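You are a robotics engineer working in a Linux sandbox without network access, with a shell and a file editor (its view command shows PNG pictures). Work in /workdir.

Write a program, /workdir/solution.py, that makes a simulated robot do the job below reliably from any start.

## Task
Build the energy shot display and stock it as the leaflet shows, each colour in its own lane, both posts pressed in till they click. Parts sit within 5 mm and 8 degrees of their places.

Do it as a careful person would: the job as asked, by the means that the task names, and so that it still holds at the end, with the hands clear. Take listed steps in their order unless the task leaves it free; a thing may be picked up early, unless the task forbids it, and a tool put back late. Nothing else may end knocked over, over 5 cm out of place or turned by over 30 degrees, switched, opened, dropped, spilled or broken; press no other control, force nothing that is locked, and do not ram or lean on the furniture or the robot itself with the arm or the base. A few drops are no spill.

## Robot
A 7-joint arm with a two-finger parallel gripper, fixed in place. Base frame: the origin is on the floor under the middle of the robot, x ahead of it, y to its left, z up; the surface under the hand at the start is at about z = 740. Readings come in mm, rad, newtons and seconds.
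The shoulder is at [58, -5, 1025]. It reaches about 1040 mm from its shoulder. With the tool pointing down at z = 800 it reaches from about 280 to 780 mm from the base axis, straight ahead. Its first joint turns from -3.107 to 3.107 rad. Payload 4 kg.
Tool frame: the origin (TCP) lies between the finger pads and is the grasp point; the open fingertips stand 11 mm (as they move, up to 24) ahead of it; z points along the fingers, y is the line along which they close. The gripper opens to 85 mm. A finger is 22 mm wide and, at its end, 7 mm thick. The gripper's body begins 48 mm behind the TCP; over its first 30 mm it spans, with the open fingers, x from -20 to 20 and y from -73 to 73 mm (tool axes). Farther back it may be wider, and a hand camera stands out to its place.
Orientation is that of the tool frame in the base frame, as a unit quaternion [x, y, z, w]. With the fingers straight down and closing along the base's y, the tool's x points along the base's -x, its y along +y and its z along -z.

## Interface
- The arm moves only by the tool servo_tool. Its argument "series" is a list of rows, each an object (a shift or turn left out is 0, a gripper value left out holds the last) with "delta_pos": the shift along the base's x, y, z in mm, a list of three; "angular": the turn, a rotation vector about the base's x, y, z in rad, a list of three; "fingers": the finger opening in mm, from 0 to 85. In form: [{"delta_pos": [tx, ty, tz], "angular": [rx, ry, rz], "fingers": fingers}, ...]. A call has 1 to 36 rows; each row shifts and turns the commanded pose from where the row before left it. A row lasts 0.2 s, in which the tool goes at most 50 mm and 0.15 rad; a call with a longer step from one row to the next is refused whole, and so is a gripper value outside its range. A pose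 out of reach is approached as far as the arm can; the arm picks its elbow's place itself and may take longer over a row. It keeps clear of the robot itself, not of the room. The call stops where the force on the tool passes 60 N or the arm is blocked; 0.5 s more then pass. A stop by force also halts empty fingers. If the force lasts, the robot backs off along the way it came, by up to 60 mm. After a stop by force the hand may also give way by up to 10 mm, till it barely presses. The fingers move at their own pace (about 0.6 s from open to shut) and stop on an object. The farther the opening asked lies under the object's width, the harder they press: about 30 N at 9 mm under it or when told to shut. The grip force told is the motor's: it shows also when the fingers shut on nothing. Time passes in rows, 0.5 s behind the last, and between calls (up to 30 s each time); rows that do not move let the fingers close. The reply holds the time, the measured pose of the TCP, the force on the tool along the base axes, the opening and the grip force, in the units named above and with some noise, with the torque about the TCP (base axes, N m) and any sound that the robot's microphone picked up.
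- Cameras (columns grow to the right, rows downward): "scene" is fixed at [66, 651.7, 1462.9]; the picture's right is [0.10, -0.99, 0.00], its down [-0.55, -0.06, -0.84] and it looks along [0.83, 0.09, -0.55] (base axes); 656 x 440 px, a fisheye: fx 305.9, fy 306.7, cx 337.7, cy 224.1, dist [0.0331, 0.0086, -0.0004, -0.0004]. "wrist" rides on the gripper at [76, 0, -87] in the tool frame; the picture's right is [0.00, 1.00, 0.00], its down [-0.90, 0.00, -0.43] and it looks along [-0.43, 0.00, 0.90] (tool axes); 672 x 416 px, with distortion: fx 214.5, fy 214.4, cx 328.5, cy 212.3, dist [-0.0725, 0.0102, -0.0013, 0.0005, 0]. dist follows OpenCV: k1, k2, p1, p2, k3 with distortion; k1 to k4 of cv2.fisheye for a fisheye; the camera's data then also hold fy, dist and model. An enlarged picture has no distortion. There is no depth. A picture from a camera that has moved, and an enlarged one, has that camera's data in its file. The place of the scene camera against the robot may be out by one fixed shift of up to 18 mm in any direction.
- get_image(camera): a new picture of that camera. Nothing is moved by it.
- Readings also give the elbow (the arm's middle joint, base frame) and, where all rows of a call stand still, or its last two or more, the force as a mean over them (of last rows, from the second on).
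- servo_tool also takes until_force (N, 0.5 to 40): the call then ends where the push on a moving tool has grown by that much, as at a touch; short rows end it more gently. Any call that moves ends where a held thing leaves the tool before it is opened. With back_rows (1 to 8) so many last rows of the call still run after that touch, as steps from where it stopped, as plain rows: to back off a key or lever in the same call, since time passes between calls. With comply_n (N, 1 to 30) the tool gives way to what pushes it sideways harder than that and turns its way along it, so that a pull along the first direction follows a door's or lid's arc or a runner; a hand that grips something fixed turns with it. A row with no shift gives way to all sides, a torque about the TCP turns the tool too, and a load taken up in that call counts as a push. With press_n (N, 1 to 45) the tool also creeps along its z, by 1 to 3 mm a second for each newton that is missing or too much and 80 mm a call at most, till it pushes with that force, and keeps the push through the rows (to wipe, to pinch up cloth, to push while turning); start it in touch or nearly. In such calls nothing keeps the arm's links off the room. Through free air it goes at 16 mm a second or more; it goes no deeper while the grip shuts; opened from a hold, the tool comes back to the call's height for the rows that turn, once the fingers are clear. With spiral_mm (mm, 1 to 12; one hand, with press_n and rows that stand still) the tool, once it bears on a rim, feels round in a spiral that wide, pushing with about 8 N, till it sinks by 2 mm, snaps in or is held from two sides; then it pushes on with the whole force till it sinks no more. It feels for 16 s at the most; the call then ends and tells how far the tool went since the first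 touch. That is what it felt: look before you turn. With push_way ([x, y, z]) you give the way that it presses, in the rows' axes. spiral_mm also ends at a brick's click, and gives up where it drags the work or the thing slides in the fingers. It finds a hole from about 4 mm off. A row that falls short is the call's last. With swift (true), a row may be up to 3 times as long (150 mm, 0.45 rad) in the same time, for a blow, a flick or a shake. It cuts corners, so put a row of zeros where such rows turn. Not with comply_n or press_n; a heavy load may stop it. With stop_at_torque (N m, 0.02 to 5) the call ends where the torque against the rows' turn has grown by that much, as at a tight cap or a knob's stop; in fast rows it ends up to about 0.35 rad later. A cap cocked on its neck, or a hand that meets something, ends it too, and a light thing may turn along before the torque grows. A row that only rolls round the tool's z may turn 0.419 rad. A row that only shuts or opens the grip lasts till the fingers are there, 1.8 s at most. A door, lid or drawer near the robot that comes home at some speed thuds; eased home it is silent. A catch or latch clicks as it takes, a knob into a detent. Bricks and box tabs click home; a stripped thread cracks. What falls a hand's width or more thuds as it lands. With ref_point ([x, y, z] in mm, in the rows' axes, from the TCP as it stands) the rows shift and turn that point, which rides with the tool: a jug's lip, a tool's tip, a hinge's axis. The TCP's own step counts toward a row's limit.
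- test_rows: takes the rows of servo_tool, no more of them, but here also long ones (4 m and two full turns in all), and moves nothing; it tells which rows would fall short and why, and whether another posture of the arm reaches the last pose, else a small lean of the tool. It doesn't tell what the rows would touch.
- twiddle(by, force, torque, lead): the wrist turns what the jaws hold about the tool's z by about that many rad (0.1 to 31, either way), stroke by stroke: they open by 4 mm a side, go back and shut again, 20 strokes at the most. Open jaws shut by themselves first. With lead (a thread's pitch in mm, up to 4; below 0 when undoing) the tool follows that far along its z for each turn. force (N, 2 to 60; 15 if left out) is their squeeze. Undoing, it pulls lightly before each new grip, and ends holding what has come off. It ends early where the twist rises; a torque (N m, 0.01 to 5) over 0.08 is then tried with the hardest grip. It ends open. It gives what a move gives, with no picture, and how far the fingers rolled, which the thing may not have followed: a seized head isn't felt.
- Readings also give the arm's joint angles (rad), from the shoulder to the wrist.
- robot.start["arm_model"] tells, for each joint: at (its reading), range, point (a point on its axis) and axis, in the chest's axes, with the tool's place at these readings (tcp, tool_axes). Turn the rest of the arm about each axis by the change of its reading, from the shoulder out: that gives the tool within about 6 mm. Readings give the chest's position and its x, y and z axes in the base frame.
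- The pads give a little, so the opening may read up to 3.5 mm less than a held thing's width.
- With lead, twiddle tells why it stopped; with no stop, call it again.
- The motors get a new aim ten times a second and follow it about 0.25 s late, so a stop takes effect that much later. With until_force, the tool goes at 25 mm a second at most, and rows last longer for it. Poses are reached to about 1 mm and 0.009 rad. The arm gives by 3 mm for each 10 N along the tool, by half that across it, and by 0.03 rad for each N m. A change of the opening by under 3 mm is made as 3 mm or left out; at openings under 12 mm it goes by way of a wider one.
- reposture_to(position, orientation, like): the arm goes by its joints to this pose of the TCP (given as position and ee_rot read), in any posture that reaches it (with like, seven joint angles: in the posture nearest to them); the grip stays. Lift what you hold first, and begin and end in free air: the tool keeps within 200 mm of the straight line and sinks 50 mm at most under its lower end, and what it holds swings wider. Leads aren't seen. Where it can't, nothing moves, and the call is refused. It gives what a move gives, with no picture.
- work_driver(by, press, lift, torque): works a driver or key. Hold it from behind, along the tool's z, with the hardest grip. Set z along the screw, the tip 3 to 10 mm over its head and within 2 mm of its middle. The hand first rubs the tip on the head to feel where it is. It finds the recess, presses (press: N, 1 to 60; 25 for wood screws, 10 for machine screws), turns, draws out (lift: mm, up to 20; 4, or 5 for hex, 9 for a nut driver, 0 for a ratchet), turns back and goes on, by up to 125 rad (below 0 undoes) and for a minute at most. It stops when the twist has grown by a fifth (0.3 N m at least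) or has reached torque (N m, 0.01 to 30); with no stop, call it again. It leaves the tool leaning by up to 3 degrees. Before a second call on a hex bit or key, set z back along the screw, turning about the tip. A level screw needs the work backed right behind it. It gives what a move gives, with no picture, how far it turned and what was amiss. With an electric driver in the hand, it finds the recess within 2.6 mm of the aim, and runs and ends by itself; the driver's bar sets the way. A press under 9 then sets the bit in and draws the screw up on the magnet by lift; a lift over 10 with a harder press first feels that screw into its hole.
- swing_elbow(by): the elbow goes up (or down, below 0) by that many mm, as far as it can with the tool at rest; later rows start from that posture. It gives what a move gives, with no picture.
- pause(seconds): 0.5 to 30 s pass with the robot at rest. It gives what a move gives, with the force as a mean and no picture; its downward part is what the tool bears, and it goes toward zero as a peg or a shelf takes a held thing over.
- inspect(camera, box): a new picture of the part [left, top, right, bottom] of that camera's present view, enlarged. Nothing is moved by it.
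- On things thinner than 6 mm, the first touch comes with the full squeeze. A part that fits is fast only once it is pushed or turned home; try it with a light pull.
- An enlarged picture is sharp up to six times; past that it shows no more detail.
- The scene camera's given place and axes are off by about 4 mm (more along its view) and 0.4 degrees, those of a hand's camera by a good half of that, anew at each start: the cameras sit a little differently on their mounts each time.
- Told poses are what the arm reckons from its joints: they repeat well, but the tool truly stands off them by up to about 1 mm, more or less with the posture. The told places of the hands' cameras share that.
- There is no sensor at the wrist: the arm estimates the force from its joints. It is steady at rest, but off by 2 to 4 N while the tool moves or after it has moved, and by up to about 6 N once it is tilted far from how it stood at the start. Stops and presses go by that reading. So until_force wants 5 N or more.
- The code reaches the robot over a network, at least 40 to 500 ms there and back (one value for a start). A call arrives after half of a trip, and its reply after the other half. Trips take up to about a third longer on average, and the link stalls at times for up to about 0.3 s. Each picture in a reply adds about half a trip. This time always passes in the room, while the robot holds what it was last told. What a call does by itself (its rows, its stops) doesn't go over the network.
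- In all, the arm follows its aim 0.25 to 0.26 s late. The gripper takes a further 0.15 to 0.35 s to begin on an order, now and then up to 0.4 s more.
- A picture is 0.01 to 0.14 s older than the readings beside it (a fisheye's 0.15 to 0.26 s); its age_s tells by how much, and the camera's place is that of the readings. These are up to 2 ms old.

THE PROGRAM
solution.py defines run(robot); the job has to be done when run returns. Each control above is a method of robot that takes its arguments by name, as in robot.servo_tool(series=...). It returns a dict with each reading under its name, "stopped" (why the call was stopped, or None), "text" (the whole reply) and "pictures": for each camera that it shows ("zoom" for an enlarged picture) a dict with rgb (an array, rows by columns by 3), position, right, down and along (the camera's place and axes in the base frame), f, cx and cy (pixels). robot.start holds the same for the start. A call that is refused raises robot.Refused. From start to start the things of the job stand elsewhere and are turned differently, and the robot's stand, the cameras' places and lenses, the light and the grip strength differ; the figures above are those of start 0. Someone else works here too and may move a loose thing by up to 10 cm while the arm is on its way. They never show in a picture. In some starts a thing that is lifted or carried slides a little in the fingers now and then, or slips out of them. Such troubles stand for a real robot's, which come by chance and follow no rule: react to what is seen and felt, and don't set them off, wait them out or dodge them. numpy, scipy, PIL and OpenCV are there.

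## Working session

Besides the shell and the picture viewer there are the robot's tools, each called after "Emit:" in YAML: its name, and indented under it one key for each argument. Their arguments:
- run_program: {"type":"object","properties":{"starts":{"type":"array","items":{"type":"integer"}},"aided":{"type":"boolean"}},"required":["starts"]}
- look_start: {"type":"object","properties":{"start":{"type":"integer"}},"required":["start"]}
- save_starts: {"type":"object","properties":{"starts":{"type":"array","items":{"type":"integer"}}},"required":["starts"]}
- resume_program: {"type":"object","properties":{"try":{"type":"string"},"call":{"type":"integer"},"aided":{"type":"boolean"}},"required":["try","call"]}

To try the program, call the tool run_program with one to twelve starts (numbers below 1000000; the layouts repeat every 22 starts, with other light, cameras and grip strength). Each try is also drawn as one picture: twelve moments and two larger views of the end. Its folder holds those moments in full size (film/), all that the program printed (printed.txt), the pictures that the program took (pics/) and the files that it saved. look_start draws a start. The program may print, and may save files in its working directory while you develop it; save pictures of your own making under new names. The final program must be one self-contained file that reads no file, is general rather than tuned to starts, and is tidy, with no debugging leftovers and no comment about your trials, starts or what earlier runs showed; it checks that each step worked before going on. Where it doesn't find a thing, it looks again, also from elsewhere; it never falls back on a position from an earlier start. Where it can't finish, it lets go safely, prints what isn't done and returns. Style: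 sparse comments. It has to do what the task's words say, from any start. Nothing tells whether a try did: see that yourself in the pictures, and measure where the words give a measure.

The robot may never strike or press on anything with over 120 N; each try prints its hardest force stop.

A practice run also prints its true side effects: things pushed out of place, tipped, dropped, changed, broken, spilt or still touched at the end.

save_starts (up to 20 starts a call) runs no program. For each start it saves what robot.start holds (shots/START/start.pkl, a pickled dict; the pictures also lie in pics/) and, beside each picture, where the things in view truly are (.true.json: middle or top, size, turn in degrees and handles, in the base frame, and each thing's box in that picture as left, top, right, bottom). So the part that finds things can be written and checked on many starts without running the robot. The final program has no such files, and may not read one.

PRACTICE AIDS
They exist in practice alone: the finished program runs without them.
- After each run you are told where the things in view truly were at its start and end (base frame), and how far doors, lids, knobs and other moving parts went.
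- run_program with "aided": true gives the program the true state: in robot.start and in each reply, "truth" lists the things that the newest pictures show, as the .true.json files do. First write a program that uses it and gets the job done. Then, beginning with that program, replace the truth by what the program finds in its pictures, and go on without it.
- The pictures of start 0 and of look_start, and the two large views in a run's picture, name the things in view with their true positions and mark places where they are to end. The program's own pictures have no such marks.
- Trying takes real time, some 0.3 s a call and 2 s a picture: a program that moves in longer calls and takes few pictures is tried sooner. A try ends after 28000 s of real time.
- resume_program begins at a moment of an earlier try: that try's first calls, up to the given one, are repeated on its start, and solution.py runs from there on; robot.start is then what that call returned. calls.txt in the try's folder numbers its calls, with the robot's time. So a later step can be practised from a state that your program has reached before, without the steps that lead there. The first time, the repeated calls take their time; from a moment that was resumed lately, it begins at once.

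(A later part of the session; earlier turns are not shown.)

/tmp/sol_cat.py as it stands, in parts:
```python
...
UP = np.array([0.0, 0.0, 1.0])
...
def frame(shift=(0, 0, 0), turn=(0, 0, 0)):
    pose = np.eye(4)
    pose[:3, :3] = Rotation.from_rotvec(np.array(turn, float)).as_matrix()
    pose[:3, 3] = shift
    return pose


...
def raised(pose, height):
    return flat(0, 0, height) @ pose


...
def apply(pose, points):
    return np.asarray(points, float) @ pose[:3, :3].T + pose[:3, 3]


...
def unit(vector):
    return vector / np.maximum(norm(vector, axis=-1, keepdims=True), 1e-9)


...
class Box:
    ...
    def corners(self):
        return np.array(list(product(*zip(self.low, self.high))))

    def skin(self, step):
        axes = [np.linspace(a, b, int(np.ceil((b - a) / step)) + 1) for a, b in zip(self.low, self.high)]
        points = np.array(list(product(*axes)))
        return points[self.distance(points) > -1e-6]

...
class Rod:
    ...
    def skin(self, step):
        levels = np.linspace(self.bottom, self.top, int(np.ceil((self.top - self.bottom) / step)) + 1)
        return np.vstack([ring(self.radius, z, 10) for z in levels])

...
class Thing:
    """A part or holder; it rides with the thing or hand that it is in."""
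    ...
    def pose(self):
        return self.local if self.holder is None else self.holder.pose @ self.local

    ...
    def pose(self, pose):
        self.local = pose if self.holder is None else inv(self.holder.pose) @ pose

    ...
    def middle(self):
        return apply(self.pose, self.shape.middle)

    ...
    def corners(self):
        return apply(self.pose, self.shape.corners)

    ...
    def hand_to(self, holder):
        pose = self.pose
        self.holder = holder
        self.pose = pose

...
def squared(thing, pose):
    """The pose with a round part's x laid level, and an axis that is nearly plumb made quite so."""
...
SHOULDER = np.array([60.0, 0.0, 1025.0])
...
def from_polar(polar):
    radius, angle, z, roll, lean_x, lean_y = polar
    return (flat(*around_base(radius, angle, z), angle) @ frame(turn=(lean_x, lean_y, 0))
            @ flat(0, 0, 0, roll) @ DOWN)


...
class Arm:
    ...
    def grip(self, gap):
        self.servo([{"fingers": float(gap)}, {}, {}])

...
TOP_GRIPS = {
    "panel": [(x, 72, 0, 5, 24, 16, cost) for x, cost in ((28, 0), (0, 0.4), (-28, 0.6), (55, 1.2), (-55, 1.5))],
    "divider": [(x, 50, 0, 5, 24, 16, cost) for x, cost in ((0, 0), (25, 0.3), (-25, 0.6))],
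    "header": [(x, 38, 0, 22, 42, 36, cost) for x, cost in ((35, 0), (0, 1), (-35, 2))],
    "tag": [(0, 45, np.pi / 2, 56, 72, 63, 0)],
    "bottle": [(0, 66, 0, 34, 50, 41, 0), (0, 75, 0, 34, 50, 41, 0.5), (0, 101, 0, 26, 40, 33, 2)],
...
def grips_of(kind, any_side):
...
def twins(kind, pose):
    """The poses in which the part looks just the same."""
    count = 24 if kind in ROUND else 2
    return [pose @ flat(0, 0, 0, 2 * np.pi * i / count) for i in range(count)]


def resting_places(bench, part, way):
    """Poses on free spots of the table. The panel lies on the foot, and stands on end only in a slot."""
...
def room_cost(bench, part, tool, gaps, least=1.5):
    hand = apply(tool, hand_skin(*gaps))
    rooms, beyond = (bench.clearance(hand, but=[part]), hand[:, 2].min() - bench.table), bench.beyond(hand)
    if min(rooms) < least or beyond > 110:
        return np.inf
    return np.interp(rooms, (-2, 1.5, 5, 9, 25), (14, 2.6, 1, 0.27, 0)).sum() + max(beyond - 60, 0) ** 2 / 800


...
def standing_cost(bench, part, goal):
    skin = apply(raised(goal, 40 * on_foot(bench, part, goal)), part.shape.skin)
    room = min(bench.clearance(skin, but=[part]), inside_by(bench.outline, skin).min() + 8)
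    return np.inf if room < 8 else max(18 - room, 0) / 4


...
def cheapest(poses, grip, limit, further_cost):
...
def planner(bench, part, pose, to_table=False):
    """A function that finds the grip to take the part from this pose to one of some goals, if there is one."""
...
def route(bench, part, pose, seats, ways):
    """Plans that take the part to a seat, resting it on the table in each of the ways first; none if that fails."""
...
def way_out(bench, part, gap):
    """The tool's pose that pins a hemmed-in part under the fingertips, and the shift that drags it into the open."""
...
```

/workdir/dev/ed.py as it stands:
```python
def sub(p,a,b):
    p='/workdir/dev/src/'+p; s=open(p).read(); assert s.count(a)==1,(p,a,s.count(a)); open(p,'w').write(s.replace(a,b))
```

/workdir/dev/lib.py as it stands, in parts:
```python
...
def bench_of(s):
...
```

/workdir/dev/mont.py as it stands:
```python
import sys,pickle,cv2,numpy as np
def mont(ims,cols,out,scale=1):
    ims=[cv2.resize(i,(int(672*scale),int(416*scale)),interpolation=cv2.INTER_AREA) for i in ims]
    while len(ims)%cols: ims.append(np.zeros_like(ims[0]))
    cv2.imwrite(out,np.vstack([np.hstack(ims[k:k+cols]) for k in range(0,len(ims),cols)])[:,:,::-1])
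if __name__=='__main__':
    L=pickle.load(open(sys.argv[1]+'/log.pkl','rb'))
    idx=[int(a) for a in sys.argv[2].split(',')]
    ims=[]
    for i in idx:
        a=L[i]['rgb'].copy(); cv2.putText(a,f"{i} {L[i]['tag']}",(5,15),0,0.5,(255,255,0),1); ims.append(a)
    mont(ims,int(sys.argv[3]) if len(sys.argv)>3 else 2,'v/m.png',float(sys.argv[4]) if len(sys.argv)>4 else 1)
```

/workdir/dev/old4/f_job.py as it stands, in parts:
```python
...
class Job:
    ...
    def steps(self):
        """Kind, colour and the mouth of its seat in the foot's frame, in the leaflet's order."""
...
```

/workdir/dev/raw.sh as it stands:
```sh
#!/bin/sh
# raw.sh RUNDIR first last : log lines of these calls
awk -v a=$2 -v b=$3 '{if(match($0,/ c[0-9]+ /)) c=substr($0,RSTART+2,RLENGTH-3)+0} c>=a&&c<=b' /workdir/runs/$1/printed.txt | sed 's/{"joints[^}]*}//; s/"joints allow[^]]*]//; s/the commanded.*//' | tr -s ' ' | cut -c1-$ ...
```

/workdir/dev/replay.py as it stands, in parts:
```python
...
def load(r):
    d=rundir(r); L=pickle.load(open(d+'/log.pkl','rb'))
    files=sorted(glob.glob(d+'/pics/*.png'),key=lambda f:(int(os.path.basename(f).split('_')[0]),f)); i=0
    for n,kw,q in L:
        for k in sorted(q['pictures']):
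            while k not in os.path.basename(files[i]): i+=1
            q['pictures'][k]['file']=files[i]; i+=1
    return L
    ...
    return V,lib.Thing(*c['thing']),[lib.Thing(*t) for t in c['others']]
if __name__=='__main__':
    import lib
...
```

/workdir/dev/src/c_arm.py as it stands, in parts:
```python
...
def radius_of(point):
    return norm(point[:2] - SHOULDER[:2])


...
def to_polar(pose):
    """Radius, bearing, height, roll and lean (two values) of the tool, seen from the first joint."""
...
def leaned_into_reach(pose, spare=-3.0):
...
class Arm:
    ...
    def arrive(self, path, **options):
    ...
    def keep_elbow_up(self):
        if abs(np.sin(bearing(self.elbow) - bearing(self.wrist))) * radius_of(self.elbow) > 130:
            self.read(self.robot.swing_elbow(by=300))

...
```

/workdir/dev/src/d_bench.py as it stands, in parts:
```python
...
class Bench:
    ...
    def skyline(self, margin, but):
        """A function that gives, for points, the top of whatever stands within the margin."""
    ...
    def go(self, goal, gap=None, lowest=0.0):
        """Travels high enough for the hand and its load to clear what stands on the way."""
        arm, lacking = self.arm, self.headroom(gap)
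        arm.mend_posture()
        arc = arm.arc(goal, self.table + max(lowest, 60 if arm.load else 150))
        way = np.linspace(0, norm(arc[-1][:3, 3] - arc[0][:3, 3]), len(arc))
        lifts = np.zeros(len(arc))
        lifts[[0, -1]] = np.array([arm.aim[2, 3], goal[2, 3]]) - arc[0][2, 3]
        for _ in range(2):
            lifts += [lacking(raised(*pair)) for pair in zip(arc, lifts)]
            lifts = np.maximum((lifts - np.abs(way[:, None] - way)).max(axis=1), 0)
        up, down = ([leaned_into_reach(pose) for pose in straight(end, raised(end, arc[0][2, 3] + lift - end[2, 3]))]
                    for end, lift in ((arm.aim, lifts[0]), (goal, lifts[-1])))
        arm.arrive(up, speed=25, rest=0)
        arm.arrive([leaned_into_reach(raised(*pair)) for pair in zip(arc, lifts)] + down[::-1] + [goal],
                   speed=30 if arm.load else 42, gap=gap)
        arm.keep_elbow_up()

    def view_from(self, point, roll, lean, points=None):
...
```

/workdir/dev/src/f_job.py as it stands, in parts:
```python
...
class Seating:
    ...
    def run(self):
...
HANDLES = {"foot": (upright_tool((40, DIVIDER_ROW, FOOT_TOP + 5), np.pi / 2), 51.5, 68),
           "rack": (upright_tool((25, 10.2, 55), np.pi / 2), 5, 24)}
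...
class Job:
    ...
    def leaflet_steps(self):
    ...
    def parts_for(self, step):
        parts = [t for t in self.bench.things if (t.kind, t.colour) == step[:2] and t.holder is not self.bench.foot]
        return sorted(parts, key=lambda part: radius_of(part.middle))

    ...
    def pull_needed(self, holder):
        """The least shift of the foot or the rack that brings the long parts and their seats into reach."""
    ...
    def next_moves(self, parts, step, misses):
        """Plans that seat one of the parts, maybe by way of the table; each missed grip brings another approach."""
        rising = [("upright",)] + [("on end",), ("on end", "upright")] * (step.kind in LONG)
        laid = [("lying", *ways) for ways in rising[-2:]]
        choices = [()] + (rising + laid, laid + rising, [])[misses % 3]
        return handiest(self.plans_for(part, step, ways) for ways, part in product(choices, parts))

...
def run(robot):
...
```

View /workdir/v/m.png

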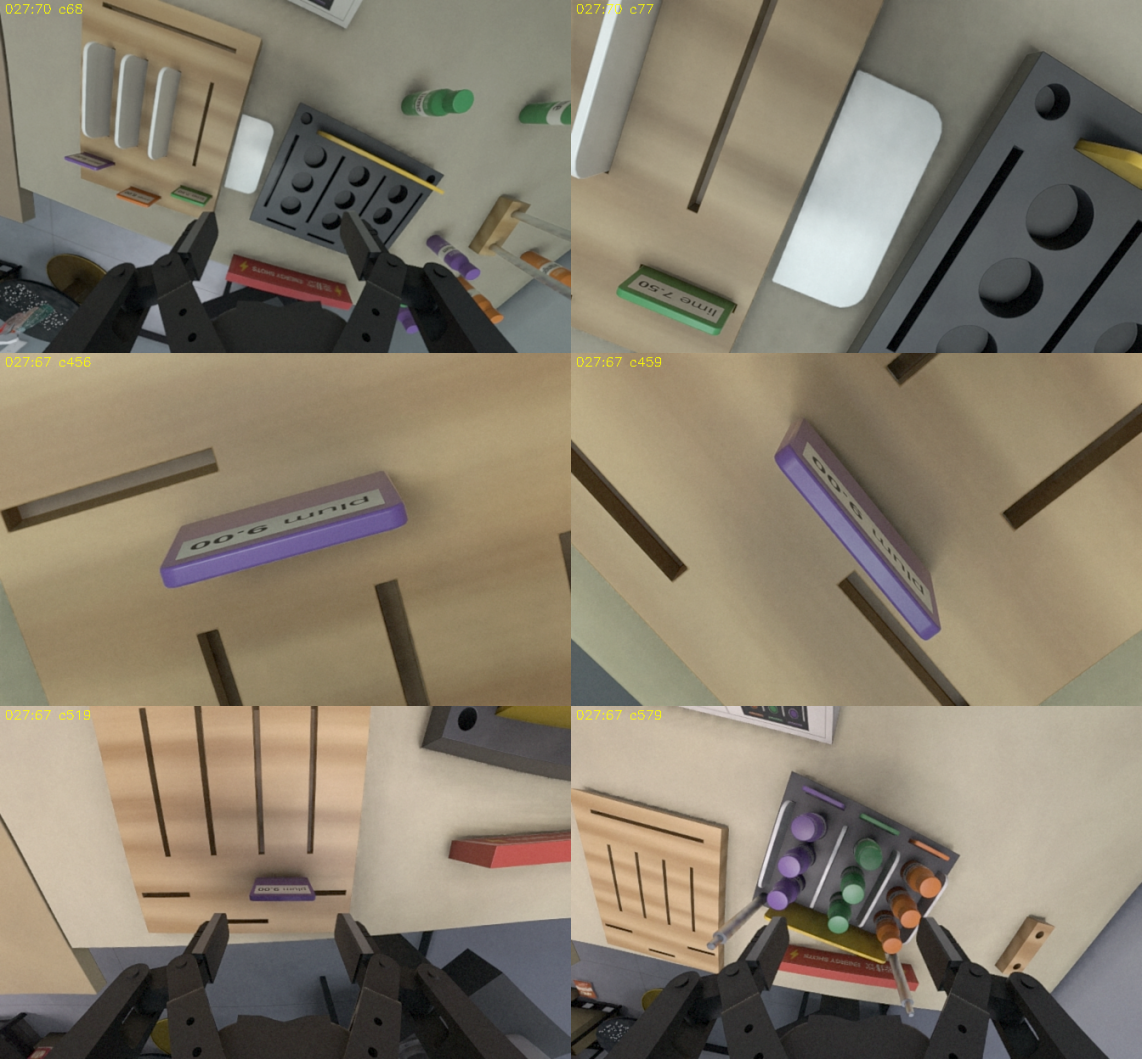

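```bash
cd /workdir && W=200 dev/raw.sh 027_start67 226 233 | grep -v "servo 1 "; tail -5 runs/027_start70/printed.txt | cut -c1-200 | grep -v "^ *\.$"; sed -n 1,25p dev/t_fallen.py; python3 -c "import mujoco" ; python3 -c "import pybullet"
```

```text
 c226 569s servo 11 {'until_force': 10} [163.1, 499.7, 761.9] F [0.4, -1.7, 1.5] g 47.6 0.1 
 c227 571s servo 3 [162.6, 498.9, 762.0] F [0.8, -1.5, 1.3] g 32.0 39.8 
 c228 573s servo 5 [162.8, 499.1, 792.0] F [-1.0, -1.5, -1.9] g 32.0 39.6 
 SETDOWN c229 [ 0. 0. 1. 736.]
 c229 574s servo 3 [163.0, 499.4, 804.7] F [-0.5, -2.2, -3.6] g 32.0 39.6 
 c230 579s servo 21 [446.9, 219.5, 835.3] F [1.8, 0.4, 3.9] g 32.0 39.8 stopped in row 19: the arm was blocked {'the upper arm leant on something, up to 96 N': '', 'hardest press of base, trunk or arm
orange bottle: the hand met something; looking again
 SETDOWN c231 [ 0. -1. 0. 753.]
 c231 582s swing 0 {'by': 300} [445.2, 221.5, 836.7] F [-0.1, -0.9, 2.6] g 32.0 39.4 {'out of reach, approached as far as the arm can': 'row 1', 'hardest press of base, trunk or arm so far': '86 N'}
 c233 590s servo 29 [455.9, 186.7, 795.2] F [-0.7, -0.8, 1.5] g 32.0 39.1 {'hardest press of base, trunk or arm so far': '86 N'}
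      c402 1030s servo 8  [251.7, 504.7, 910.1] F [-0.2, -0.3, 0.0] g 12.2 0.1  
      c403 1033s servo 14  [201.5, 372.8, 1051.3] F [-0.1, 2.0, 0.2] g 85.1 0.0  
      c404 1035s servo 3 {'until_force': 15} [202.7, 373.4, 1054.8] F [-0.6, 2.0, -0.2] g 85.1 0.0  
cpu 271 clock 1034.7
                                                                                                                                                                                                        
"""python3 t_fallen.py RUNGLOB [pic] [only=start:idx,...]"""
import os; os.environ['OMP_NUM_THREADS']=os.environ['OPENBLAS_NUM_THREADS']='1'
import replay,multiprocessing as mp
from lib import *
cv2.setNumThreads(1)
def allcases(g):
    out=[]
    for d in sorted(glob.glob('/workdir/runs/'+g+'_start*')):
        r=os.path.basename(d).replace('_start',':')
        if os.path.exists(d+'/fallen.pkl'): out+=[(r,i) for i in range(len(pickle.load(open(d+'/fallen.pkl','rb'))))]
    return out
def case(r,i):
    c=pickle.load(open(replay.rundir(r)+'/fallen.pkl','rb'))[i]; L=replay.load(r)
    m=Mount(c['mount'][0]); m.error,m.cast=c['mount'][1:]
    V=[View(list(replay.withrgb(L[k][2])['pictures'].values())[0],m,g) for k,g in c['calls']]
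    class A: load=None; mount=m
    b=Bench(A()); b.things=[Thing(*t) for t in c['others']]; b.foot=b.things[0]; b.table=b.foot.pose[2,3]; b.lanes=dict(zip(FLAVOURS,LANES))
    lay=int(r.split(':')[1])%22
    b.outline=bench_of(lay+22).outline if lay<20 else np.vstack([t.corners for t in b.things])
    th=Thing(*c['thing']); b.things.append(th)
    T={tuple(t['centre']):t for k,g in c['calls'] for t in L[k][2].get('truth',[]) if th.kind in t['name'] and (th.colour not in FLAVOURS or th.colour in t['name'])}
    T=[t for p,t in T.items() if all(norm(o.middle-p)>6 for o in b.things if o is not th)]
    return c,V,b,th,T
def crop(fit,th,label):
    ims=[]Traceback (most recent call last):
  File "<string>", line 1, in <module>
    import pybullet
ModuleNotFoundError: No module named 'pybullet'
```

```bash
cd /workdir; grep -l "leant on" runs/*/printed.txt; cd dev; cat > t_x.py <<'E'
from lib import *
import replay
L=replay.load('027:67')
for i in list(range(209,236)):
    n,kw,q=L[i]
    if 'elbow' not in q or n in('get_image','inspect'): continue
    P=frame(q['position'],Rotation.from_quat(q['ee_rot']).as_rotvec())
    print(i,n[:5],P[:3,3].round(),'z',P[:3,2],'wr',apply(P,-310*UP).round(),'el',np.round(q['elbow']),np.array(q['joint angles']))
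print(L[230][2]['text'][-700:]); print(L[0][2]['arm_model'])
E
python3 t_x.py; cat t_elbow.py
```

```text
runs/007_start1/printed.txt
runs/020_start1/printed.txt
runs/027_start67/printed.txt
209 servo [459. 177. 947.] z [-0.07  0.07 -1.  ] wr [ 482.  157. 1255.] el [ 262.  -20. 1394.] [-0.07  0.51 -0.63  1.63  0.22  1.13  1.81]
210 servo [449. 182. 816.] z [ 0.    0.01 -1.  ] wr [ 448.  180. 1126.] el [ 282.   82. 1373.] [ 0.38  0.6  -0.08  1.89  0.06  0.66 -0.17]
212 servo [449. 182. 805.] z [-0. -0. -1.] wr [ 450.  183. 1115.] el [ 289.   87. 1367.] [ 0.39  0.62 -0.07  1.89  0.07  0.64 -0.18]
213 servo [449. 182. 761.] z [-0. -0. -1.] wr [ 451.  183. 1071.] el [ 316.  100. 1343.] [ 0.39  0.71 -0.06  1.91  0.08  0.53 -0.18]
214 servo [449. 183. 762.] z [ 0. -0. -1.] wr [ 449.  184. 1072.] el [ 315.  102. 1344.] [ 0.4   0.71 -0.06  1.91  0.08  0.52 -0.19]
215 servo [449. 182. 792.] z [ 0. -0. -1.] wr [ 448.  183. 1102.] el [ 296.   92. 1361.] [ 0.39  0.65 -0.07  1.9   0.07  0.6  -0.18]
216 servo [450. 182. 828.] z [ 0. -0. -1.] wr [ 449.  184. 1138.] el [ 274.   81. 1378.] [ 0.39  0.57 -0.07  1.87  0.07  0.7  -0.17]
217 servo [156. 489. 794.] z [-0. -0. -1.] wr [ 157.  489. 1103.] el [ 164.  271. 1330.] [ 1.23  0.76 -0.24  1.64  0.23  0.76 -0.52]
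219 servo [158. 492. 764.] z [-0.04 -0.07 -1.  ] wr [ 171.  515. 1073.] el [ 178.  297. 1298.] [ 1.21  0.87 -0.25  1.55  0.22  0.84 -0.49]
220 servo [158. 492. 764.] z [-0.04 -0.07 -1.  ] wr [ 171.  515. 1073.] el [ 178.  297. 1298.] [ 1.21  0.87 -0.25  1.55  0.22  0.84 -0.49]
221 servo [159. 494. 793.] z [-0.04 -0.07 -1.  ] wr [ 172.  517. 1102.] el [ 175.  284. 1313.] [ 1.2   0.82 -0.26  1.53  0.2   0.9  -0.48]
222 servo [159. 494. 886.] z [-0.04 -0.07 -1.  ] wr [ 172.  516. 1195.] el [ 164.  244. 1352.] [ 1.19  0.69 -0.29  1.44  0.17  1.12 -0.45]
223 servo [177. 524. 807.] z [-0.28 -0.49 -0.82] wr [ 264.  677. 1062.] el [ 205.  378. 1140.] [ 1.22  1.3  -0.27  0.55  0.08  1.89 -0.32]
225 servo [176. 520. 798.] z [-0.29 -0.49 -0.82] wr [ 266.  671. 1053.] el [ 209.  375. 1143.] [ 1.21  1.29 -0.27  0.6   0.08  1.85 -0.33]
226 servo [163. 500. 762.] z [-0.29 -0.49 -0.82] wr [ 253.  651. 1017.] el [ 213.  370. 1153.] [ 1.19  1.26 -0.27  0.79  0.08  1.68 -0.33]
227 servo [163. 499. 762.] z [-0.29 -0.49 -0.82] wr [ 253.  650. 1017.] el [ 213.  370. 1154.] [ 1.19  1.26 -0.27  0.8   0.08  1.68 -0.33]
228 servo [163. 499. 792.] z [-0.29 -0.49 -0.82] wr [ 253.  650. 1047.] el [ 211.  364. 1172.] [ 1.19  1.22 -0.27  0.79  0.07  1.72 -0.34]
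229 servo [163. 499. 805.] z [-0.29 -0.49 -0.82] wr [ 253.  651. 1060.] el [ 210.  362. 1178.] [ 1.19  1.2  -0.28  0.79  0.07  1.75 -0.34]
230 servo [447. 220. 835.] z [-0.11  0.77 -0.63] wr [ 481.  -18. 1031.] el [ 351. -233. 1219.] [-0.65  1.1  -0.99  1.93 -0.07  0.54  1.56]
231 swing [445. 222. 837.] z [-0.12  0.76 -0.64] wr [ 482.  -14. 1035.] el [ 355.  -52. 1320.] [-0.16  0.8  -0.18  1.94 -1.01  0.91  2.39]
232 servo [445. 221. 836.] z [-0.12  0.76 -0.64] wr [ 482.  -14. 1035.] el [ 356.  -53. 1320.] [-0.16  0.8  -0.18  1.94 -1.01  0.91  2.39]
233 servo [456. 187. 795.] z [ 0.    0.57 -0.82] wr [ 454.    9. 1049.] el [ 337.   71. 1333.] [ 0.27  0.74  0.36  2.05 -1.26  0.91 -0.48]
235 servo [458. 180. 763.] z [ 0.    0.56 -0.83] wr [ 456.    8. 1021.] el [ 359.   73. 1312.] [ 0.26  0.81  0.34  2.05 -1.31  0.87 -0.42]
clock: 579.1
position: [446.9, 219.5, 835.3]
ee_rot: [0.655, 0.622, 0.248, -0.35]
force: [1.8, 0.4, 3.9]
moment: [-0.13, 0.05, 0.19]
finger_gap: 32.0
finger_force: 39.8
joint angles: [-0.654, 1.103, -0.991, 1.927, -0.066, 0.541, 1.562]
elbow: [351.0, -232.9, 1219.0]
joints allow a turn about the tool's z of: [5.585, -2.618]
the upper arm leant on something, up to 96 N
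chest position: [0.4, 0.2, 1024.8]
chest axes: [[1.0, 0.0001, -0.0001], [-0.0001, 1.0, -0.0002], [0.0001, 0.0002, 1.0]]
hardest press of base, trunk or arm so far: 86 N
stops so far: 1
stopped in row 19: the arm was blocked; the commanded pose is now the measured one
{'at': [0.37542, 0.46967, -0.31084, 1.30917, 0.14137, 1.3837, 2.46074], 'range': [[-3.05433, 3.05433], [-2.19911, 2.19911], [-3.05433, 3.05433], [0.03491, 2.53073], [-3.05433, 3.05433], [-2.04204, 2.04204], [-3.05433, 3.05433]], 'point': [[60.0, 0.0, -128.4], [62.0, -5.0, 0.0], [152.9, 24.0, 187.6], [237.6, 63.9, 376.1], [392.9, 197.8, 338.3], [473.7, 263.4, 318.6], [473.7, 263.6, 151.2]], 'axis': [[0.0, 0.0, 1.0], [-0.3666, 0.9304, 0.0], [-0.421, -0.1659, -0.8917], [-0.6028, 0.7858, 0.1384], [-0.7636, -0.6184, 0.1856], [-0.6294, 0.7771, -0.0001], [-0.0004, -0.0002, 1.0]], 'slides': [False, False, False, False, False, False, False], 'tcp': [473.7, 263.6, 9.1], 'tool_axes': [[-1.0, 0.0001, -0.0004], [0.0001, 1.0, 0.0002], [0.0004, 0.0002, -1.0]]}
from lib import *
for r in sys.argv[1:]:
  for d in sorted(glob.glob(f'/workdir/runs/{r}*')):
    L=pickle.load(open(d+'/log.pkl','rb'))
    J=np.array([q['joint angles'] for n,k,q in L if 'joint angles' in q])
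    off=[]
    for n,k,q in L:
        if 'elbow' in q:
            P=frame(q['position'],Rotation.from_quat(q['ee_rot']).as_rotvec())
            w=P[:3,3]-HAND*P[:3,2]-SHOULDER; e=np.array(q['elbow'])-SHOULDER
            off.append(np.cross(unit(w*(1,1,0)),e)[2])
    off=np.array(off)
    print(d[-12:],'min',J.min(0),'max',J.max(0),'off',off[0].round(),np.percentile(np.abs(off),[50,90,100]).round())
```

```bash
cd /workdir/dev && python3 -c "import mujoco; print(mujoco.__version__)"; python3 - <<'E'
from ed import sub
sub('d_bench.py','''        arm.arrive([leaned_into_reach(raised(*pair)) for pair in zip(arc, lifts)] + down[::-1] + [goal],
                   speed=30 if arm.load else 42, gap=gap)
        arm.keep_elbow_up()
''','''        path = [leaned_into_reach(raised(*pair)) for pair in zip(arc, lifts)] + down[::-1] + [goal]
        # The elbow drifts aside as the tool leans sideways, so such a way is gone in legs.
        for leg in np.array_split(path, 1 + int(abs(to_polar(goal)[4] - to_polar(arm.aim)[4]) / 0.22)):
            arm.arrive(list(leg), speed=30 if arm.load else 42, gap=gap)
            arm.keep_elbow_up()
''')
sub('c_arm.py','radius_of(self.elbow) > 130','radius_of(self.elbow) > 100')
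E
grep -h -B3 "left the tool" ../runs/0{13,19,24,26,27}_*/printed.txt | grep " c[0-9]" | awk '{print $1,$2,$4,$5,$6,$7,$17,$18}' | tr -d '[],' | paste - - - - | cut -c1-200; python3 t_elbow.py 027 | cut -c1-13,100-
```

```text
3.10.0
c183 403s 3 684.1 376.9 824.7  	c184 404s 5 684.1 376.4 854.8  	c186 407s 18 470.9 399.4 955.1 row 10:	c237 545s 3 725.9 365.6 823.7  
c238 547s 5 725.8 365.4 853.1  	c240 550s 17 674.1 379.2 953.9 row 5:	c148 366s 3 314.3 -200.4 805.0  	c149 368s 5 314.0 -200.2 835.1  
c150 370s 4 313.6 -200.3 875.1  	c151 372s 23 458.4 -34.5 922.7 row 12:	c424 1006s 3 386.5 -213.2 762.0  	c425 1008s 5 386.5 -213.1 791.9  
SETDOWN c426 0. -1. 0. 744.5  	c426 1009s 4 387.0 -213.2 833.2 row 4:	c286 637s 3 637.2 183.7 798.4  	c287 639s 5 637.0 183.2 828.4  
c288 640s 4 637.1 183.3 863.5  	c289 642s 21 511.0 296.5 852.8 row 9:	c372 828s 3 -37.7 688.7 782.3  	c373 829s 5 -37.8 688.6 812.5  
c374 830s 3 -36.9 688.7 823.7  	c375 834s 29 243.7 507.5 848.8 row 15:	c247 558s 3 516.7 -611.3 817.9  	c248 560s 5 516.4 -611.3 847.7  
c249 561s 1 516.5 -611.3 847.4  	c250 563s 31 527.2 -464.9 933.3 row 7:	c266 647s 3 777.0 192.4 813.1  	c267 649s 5 776.4 192.1 842.2  
c268 650s 1 776.6 192.3 842.3  	c269 654s 29 392.8 425.8 920.9 row 19:	c137 309s 3 432.4 129.5 802.1  	c138 310s 5 432.2 129.5 832.0  
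c139 311s 1 432.1 129.4 831.6  	c140 314s 19 472.8 271.6 922.9 row 9:	c441 1050s 3 -29.2 695.7 786.2 of base	c442 1051s 5 -29.0 695.8 815.7 of base
c443 1052s 3 -29.1 696.0 827.6 of base	c444 1055s 25 118.1 539.9 827.6 row 9:	c58 150s 3 239.4 608.2 789.7  	c59 152s 5 239.5 607.9 820.3  
c60 153s 3 239.1 608.2 836.6  	c61 156s 10 310.3 487.1 898.9 row 8:	c97 219s 3 462.1 403.5 797.6  	c98 221s 5 461.7 403.2 827.0  
c99 222s 3 462.3 403.2 843.5  	c100 223s 20 495.2 318.1 843.7 row 5:		
/027_start66 6] off -172.0 [ 34.  85. 172.]
/027_start67 6] off -42.0 [ 38.  95. 232.]
/027_start68 4] off 90.0 [ 46.  99. 183.]
/027_start69 8] off -130.0 [ 32.  83. 149.]
/027_start70 5] off -10.0 [ 43. 110. 139.]
/027_start71 2] off -124.0 [ 38. 109. 153.]
/027_start72 4] off -70.0 [ 50.  91. 204.]
/027_start73 6] off -185.0 [ 30.  54. 185.]
```

```bash
cd /workdir/dev; cat > t_mc.py <<'E'
"""t_mc.py make N | run [ids] : my own rough drop model -> planner chain"""
import os; os.environ['OMP_NUM_THREADS']=os.environ['OPENBLAS_NUM_THREADS']='1'
from lib import *
import mujoco,multiprocessing as mp,collections
cv2.setNumThreads(1)
def geoms(t):
    out=''
    if t.kind=='foot':
        out='<geom type="box" size=".136 .105 .014" pos="0 0 .014"/>'
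        return out
    for s in t.shape.solids:
        if isinstance(s,Box): out+='<geom type="box" size="%f %f %f" pos="%f %f %f"/>'%(*(s.high-s.low)/2000,*(s.high+s.low)/2000)
        else: out+='<geom type="cylinder" size="%f %f" pos="0 0 %f"/>'%(s.radius/1000,(s.top-s.bottom)/2000,(s.top+s.bottom)/2000)
    return out
def settle(b,th,vel=np.zeros(6)):
    free=[th]+[t for t in b.things if t.kind=='bottle' and t.holder is None and t is not th]
    x='<mujoco><option timestep="0.001" cone="elliptic"/><default><geom condim="6" friction="0.5 0.003 0.0002" solref="0.005 1"/></default><worldbody><geom type="plane" size="3 3 1" pos="0 0 %f"/>'%(b.table/1000)
    for t in free+[t for t in b.things if t not in free]:
        q=Rotation.from_matrix(t.pose[:3,:3]).as_quat()
        x+='<body pos="%f %f %f" quat="%f %f %f %f">%s%s</body>'%(*t.pose[:3,3]/1000,q[3],*q[:3],'<freejoint/>'*(t in free),geoms(t))
    m=mujoco.MjModel.from_xml_string(x+'</worldbody></mujoco>'); d=mujoco.MjData(m); d.qvel[:6]=vel
    mujoco.mj_step(m,d,2500)
    for i,t in enumerate(free):
        q=d.qpos[7*i:7*i+7]; t.holder=None; t.pose=squared(t,frame(1000*q[:3],Rotation.from_quat([*q[4:],q[3]]).as_rotvec()))
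def job_of(b):
    j=Job.__new__(Job); j.bench=b; j.arm=b.arm; j.steps=j.leaflet_steps(); return j
def pack(b): return [(t.kind,t.colour,t.pose,None if t.holder is None else b.things.index(t.holder)) for t in b.things]
def unpack(s,P):
    b=bench_of(s); b.things=[Thing(*p[:3]) for p in P]; b.foot=b.things[0]
    for t,p in zip(b.things,P):
        if p[3] is not None: t.hand_to(b.things[p[3]])
    return b
def make(s):
    R=np.random.default_rng(s); b=bench_of(s); j=job_of(b); out=[]
    for h in b.things:
        if h.kind in HANDLES: h.pose=frame(j.pull_needed(h))@h.pose
    for k,step in enumerate(j.steps):
        plan=j.next_moves(j.parts_for(step),step,0); th=plan[0].part; a,g=plan[0].start,plan[-1].goal
        for rep in range(2):
            c=unpack(s,pack(b)); t=c.things[b.things.index(th)]; f=R.uniform(0.02,0.98); t.holder=None
            def at(f):
                pa,pg=to_polar(a@plan[0].grip.tool),to_polar(g@plan[-1].grip.tool); p=pa+f*(pg-pa); way=abs(pg[1]-pa[1])*p[0]
                p[0]=min(p[0],max(540,pa[0]-f*way,pg[0]-(1-f)*way)); return from_polar(p)@inv(plan[0].grip.tool)
            t.pose=at(f)@frame(turn=R.normal(size=3)*0.06); sky=c.skyline(40,t)
            t.pose=raised(t.pose,(sky(t.skin)+R.uniform(25,60)-t.skin[:,2]).max())
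            settle(c,t,np.r_[0.1*unit((at(f+.01)-at(f))[:3,3]*(1,1,0)),R.normal(size=3)*0.7])
            out.append((s,k,pack(c),c.things.index(t)))
        th.holder=b.foot; th.pose=g
    return out
def load(i):
    s,k,P,n=CASES[i]; b=unpack(s,P); j=job_of(b); return b,j,j.steps[k],b.things[n]
def chain(i):
    b,j,step,th=load(i); out=''; t0=time.time(); ok=False
    for _ in range(8):
        plans=j.next_moves([th],step,0)
        if not plans:
            try: p,s=way_out(b,th,26 if th.kind=='bottle' else 12)
            except Trouble: out+=' NONE'; break
            if 'D' in out and out.count('D')>=3: break
            th.pose=frame(s+UP)@th.pose; settle(b,th,np.r_[0,0,0,(8*inv(th.pose)[:3,:3]@unit(np.cross(UP,s)))*(np.ptp(th.corners[:,2])>45)]); out+=' D%.0f'%norm(s); continue
        plan=plans[0]; out+=' %s%.0f'%('S' if len(plans)==1 else 'ELU'[np.abs(plan.goal[2,:3]).argmax()],plan.cost)
        if len(plans)==1: ok=True; break
        th.pose=plan.goal
    return i,th.kind,ok,out,time.time()-t0
CASES=pickle.load(open('mc.pkl','rb')) if os.path.exists('mc.pkl') else []
if __name__=='__main__':
    if sys.argv[1]=='make': pickle.dump(sum(mp.Pool(2).map(make,range(22,42),1),[]),open('mc.pkl','wb'))
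    else:
        ids=eval(sys.argv[2]); R=pickle.load(open('mcres.pkl','rb')) if os.path.exists('mcres.pkl') else {}
        for r in mp.Pool(2).imap_unordered(chain,ids,1): R[r[0]]=r; pickle.dump(R,open('mcres.pkl','wb'))
        for kind in TOP_GRIPS:
            v=[R[i] for i in ids if R[i][1]==kind]
            if v: print(kind,sum(r[2] for r in v),'/',len(v),'drag',sum('D' in r[3] for r in v),'t %.0f'%np.mean([r[4] for r in v]),'|',';'.join('%d%s'%(r[0],r[3]) for r in v if not r[2]))
E
time python3 t_mc.py make
```

```text
real	3m46.522s
user	6m50.261s
sys	0m1.153s
```

```bash
cd /workdir/dev && time python3 t_mc.py run "list(range(0,800,2))"
```

```text
Still running in the background as job /tmp/bash_jobs.1000/bbd4103028e0 (pid 10183).
```

```bash
cd /workdir/dev && python3 -c "
import pickle,numpy as np
R=pickle.load(open('mcres.pkl','rb')); print(len(R))
for kind in ('panel','divider','bottle','tag','post','header'):
    v=[r for r in R.values() if r[1]==kind]
    print(kind,sum(r[2] for r in v),'/',len(v),'drag',sum('D' in r[3] for r in v),'t %.0f'%np.mean([r[4] for r in v]),'|',';'.join('%d%s'%(r[0],r[3]) for r in v if not r[2]))"
```

```text
152
panel 6 / 8 drag 2 t 20 | 160 D135 D135 D15;240 D120 D15 D15
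divider 30 / 32 drag 6 t 17 | 6 D15 D120 D15;162 D30 D15 D15
bottle 70 / 70 drag 3 t 20 | 
tag 16 / 21 drag 1 t 3 | 30 NONE;70 NONE;190 NONE;270 D15 NONE;272 NONE
post 14 / 14 drag 1 t 15 | 
header 7 / 7 drag 0 t 12 | 
```

```bash
kill -- -$(cat /tmp/bash_jobs.1000/bbd4103028e0/pid); cd /workdir/dev && cat > t_show.py <<'E'
from t_mc import *
def planview(b,th,label):
    im=np.full((300,300,3),255,np.uint8); f=lambda p:np.int32((p[:,:2]-th.middle[:2])*(0.5,-0.5)+150)
    cv2.polylines(im,[f(b.outline)],True,(0,200,0))
    for t in b.things: cv2.polylines(im,[cv2.convexHull(f(t.corners))],True,(0,0,255) if t is th else (0,0,0))
    cv2.line(im,(150,150),tuple(f(SHOULDER[None])[0].tolist()),(255,200,0))
    cv2.putText(im,label+' %s z%.0f r%.0f'%(th.pose[2,:3],th.middle[2]-b.table,radius_of(th.middle)),(3,14),0,0.42,(255,0,0),1); return im
ims=[planview(*load(i)[::3],str(i)) for i in eval(sys.argv[1])]
while len(ims)%4: ims.append(0*ims[0])
cv2.imwrite('/workdir/v/m.png',np.vstack([np.hstack(ims[k:k+4]) for k in range(0,len(ims),4)]))
E
python3 t_show.py 160,240,6,162,30,70,190,272
```

```text
(no output)
```

View /workdir/v/m.png

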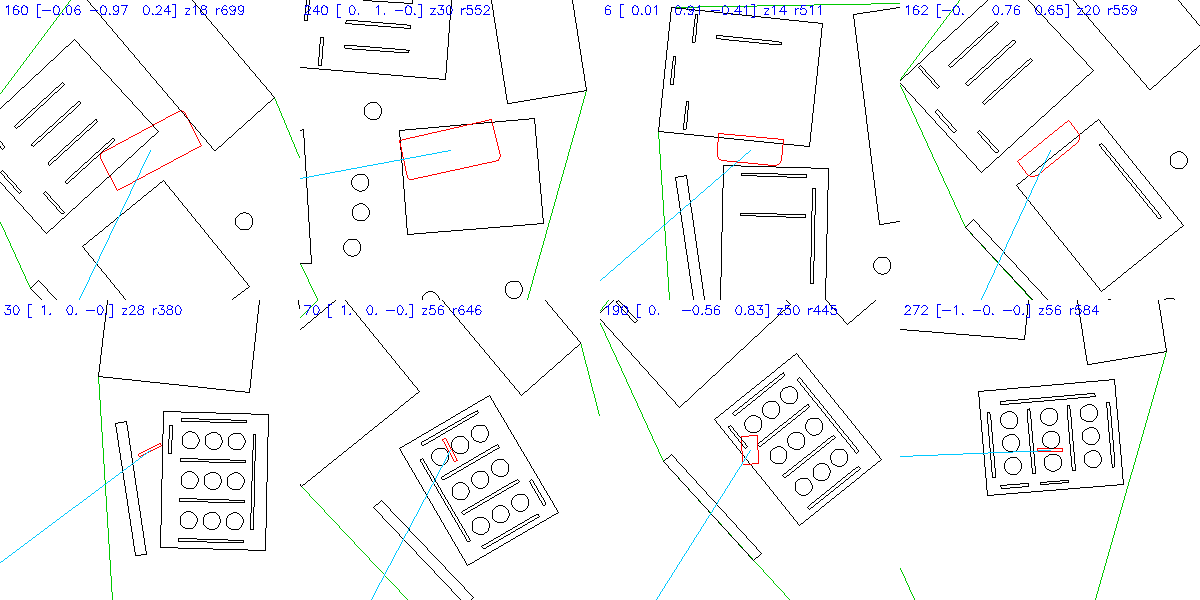

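```bash
cd /workdir/dev && cat > t_x.py <<'E'
from t_mc import *
import cProfile,pstats
def dbg(b,j,step,th):
    seats=twins(th.kind,b.foot.pose@step.seat)
    G=grips_of(th.kind,True)
    c=[cheapest(twins(th.kind,th.pose),g,np.inf,lambda _,t:room_cost(b,th,t,(g.width,g.opening),-2))[0] for g in G]
    print(th.kind,th.middle,'grips',np.isfinite(c).sum(),'of',len(G),'best',round(min(c),1))
    bp=planner(b,th,th.pose,True)
    for way in ('on end','lying'):
        P=resting_places(b,th,way); ok=[p for p in (bp([p]) for p in P) if p.grip]
        print(' ',way,len(P),'standing',sum(standing_cost(b,th,p)<99 for p in P),'reachable',len(ok),end=' ')
        if way=='on end': print('onward direct',sum(bool(route(b,th,p,seats,())) for p in P),'via upright',sum(bool(route(b,th,p,seats,('upright',))) for p in P[::4]))
        else: print()
b,j,step,th=load(240); dbg(b,j,step,th)
for i in (6,162):
    b,j,step,th=load(i)
    for _ in range(2):
        p,s=way_out(b,th,12); th.pose=frame(s+UP)@th.pose; settle(b,th)
    dbg(b,j,step,th)
b,j,step,th=load(10)
cProfile.run('j.next_moves([th],step,0)','/tmp/p'); pstats.Stats('/tmp/p').sort_stats('cumtime').print_stats(14)
E
timeout 560 python3 t_x.py | cut -c1-150
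```

```text
panel [602.78 101.54 772.19] grips 58 of 261 best 0.9
  on end 20 standing 20 reachable 2 onward direct 12 via upright 3
  lying 12 standing 12 reachable 12 
divider [310.84 326.65 741.85] grips 0 of 204 best inf
  on end 120 standing 120 reachable 0 onward direct 22 via upright 7
  lying 60 standing 39 reachable 0 
divider [270.52 519.46 737.58] grips 0 of 204 best inf
  on end 120 standing 120 reachable 0 onward direct 36 via upright 14
  lying 60 standing 29 reachable 0 
Mon Jan  4 19:39:23 2027    /tmp/p

         20808346 function calls (20359795 primitive calls) in 40.169 seconds

   Ordered by: cumulative time
   List reduced from 228 to 14 due to restriction <14>

   ncalls  tottime  percall  cumtime  percall filename:lineno(function)
        1    0.000    0.000   40.169   40.169 {built-in method builtins.exec}
        1    0.000    0.000   40.169   40.169 <string>:1(<module>)
        1    0.000    0.000   40.169   40.169 /tmp/sol_cat.py:1696(next_moves)
        1    0.000    0.000   40.169   40.169 /tmp/sol_cat.py:1381(handiest)
        4    0.000    0.000   40.169   10.042 /tmp/sol_cat.py:1701(<genexpr>)
        3    0.000    0.000   40.169   13.390 /tmp/sol_cat.py:1575(plans_for)
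     34/3    0.000    0.000   40.168   13.389 /tmp/sol_cat.py:1393(route)
      919    0.134    0.000   39.822    0.043 /tmp/sol_cat.py:1366(best_plan)
    59960    0.246    0.000   38.982    0.001 /tmp/sol_cat.py:1349(cheapest)
142524/2268    0.079    0.000   38.699    0.017 {built-in method builtins.sorted}
      915    0.001    0.000   38.525    0.042 /tmp/sol_cat.py:1398(<genexpr>)
    11574    0.055    0.000   29.264    0.003 /tmp/sol_cat.py:1321(room_cost)
170146/46588    0.051    0.000   28.937    0.001 {built-in method builtins.min}
    39/10    0.000    0.000   28.760    2.876 /tmp/sol_cat.py:1400(<genexpr>)
```

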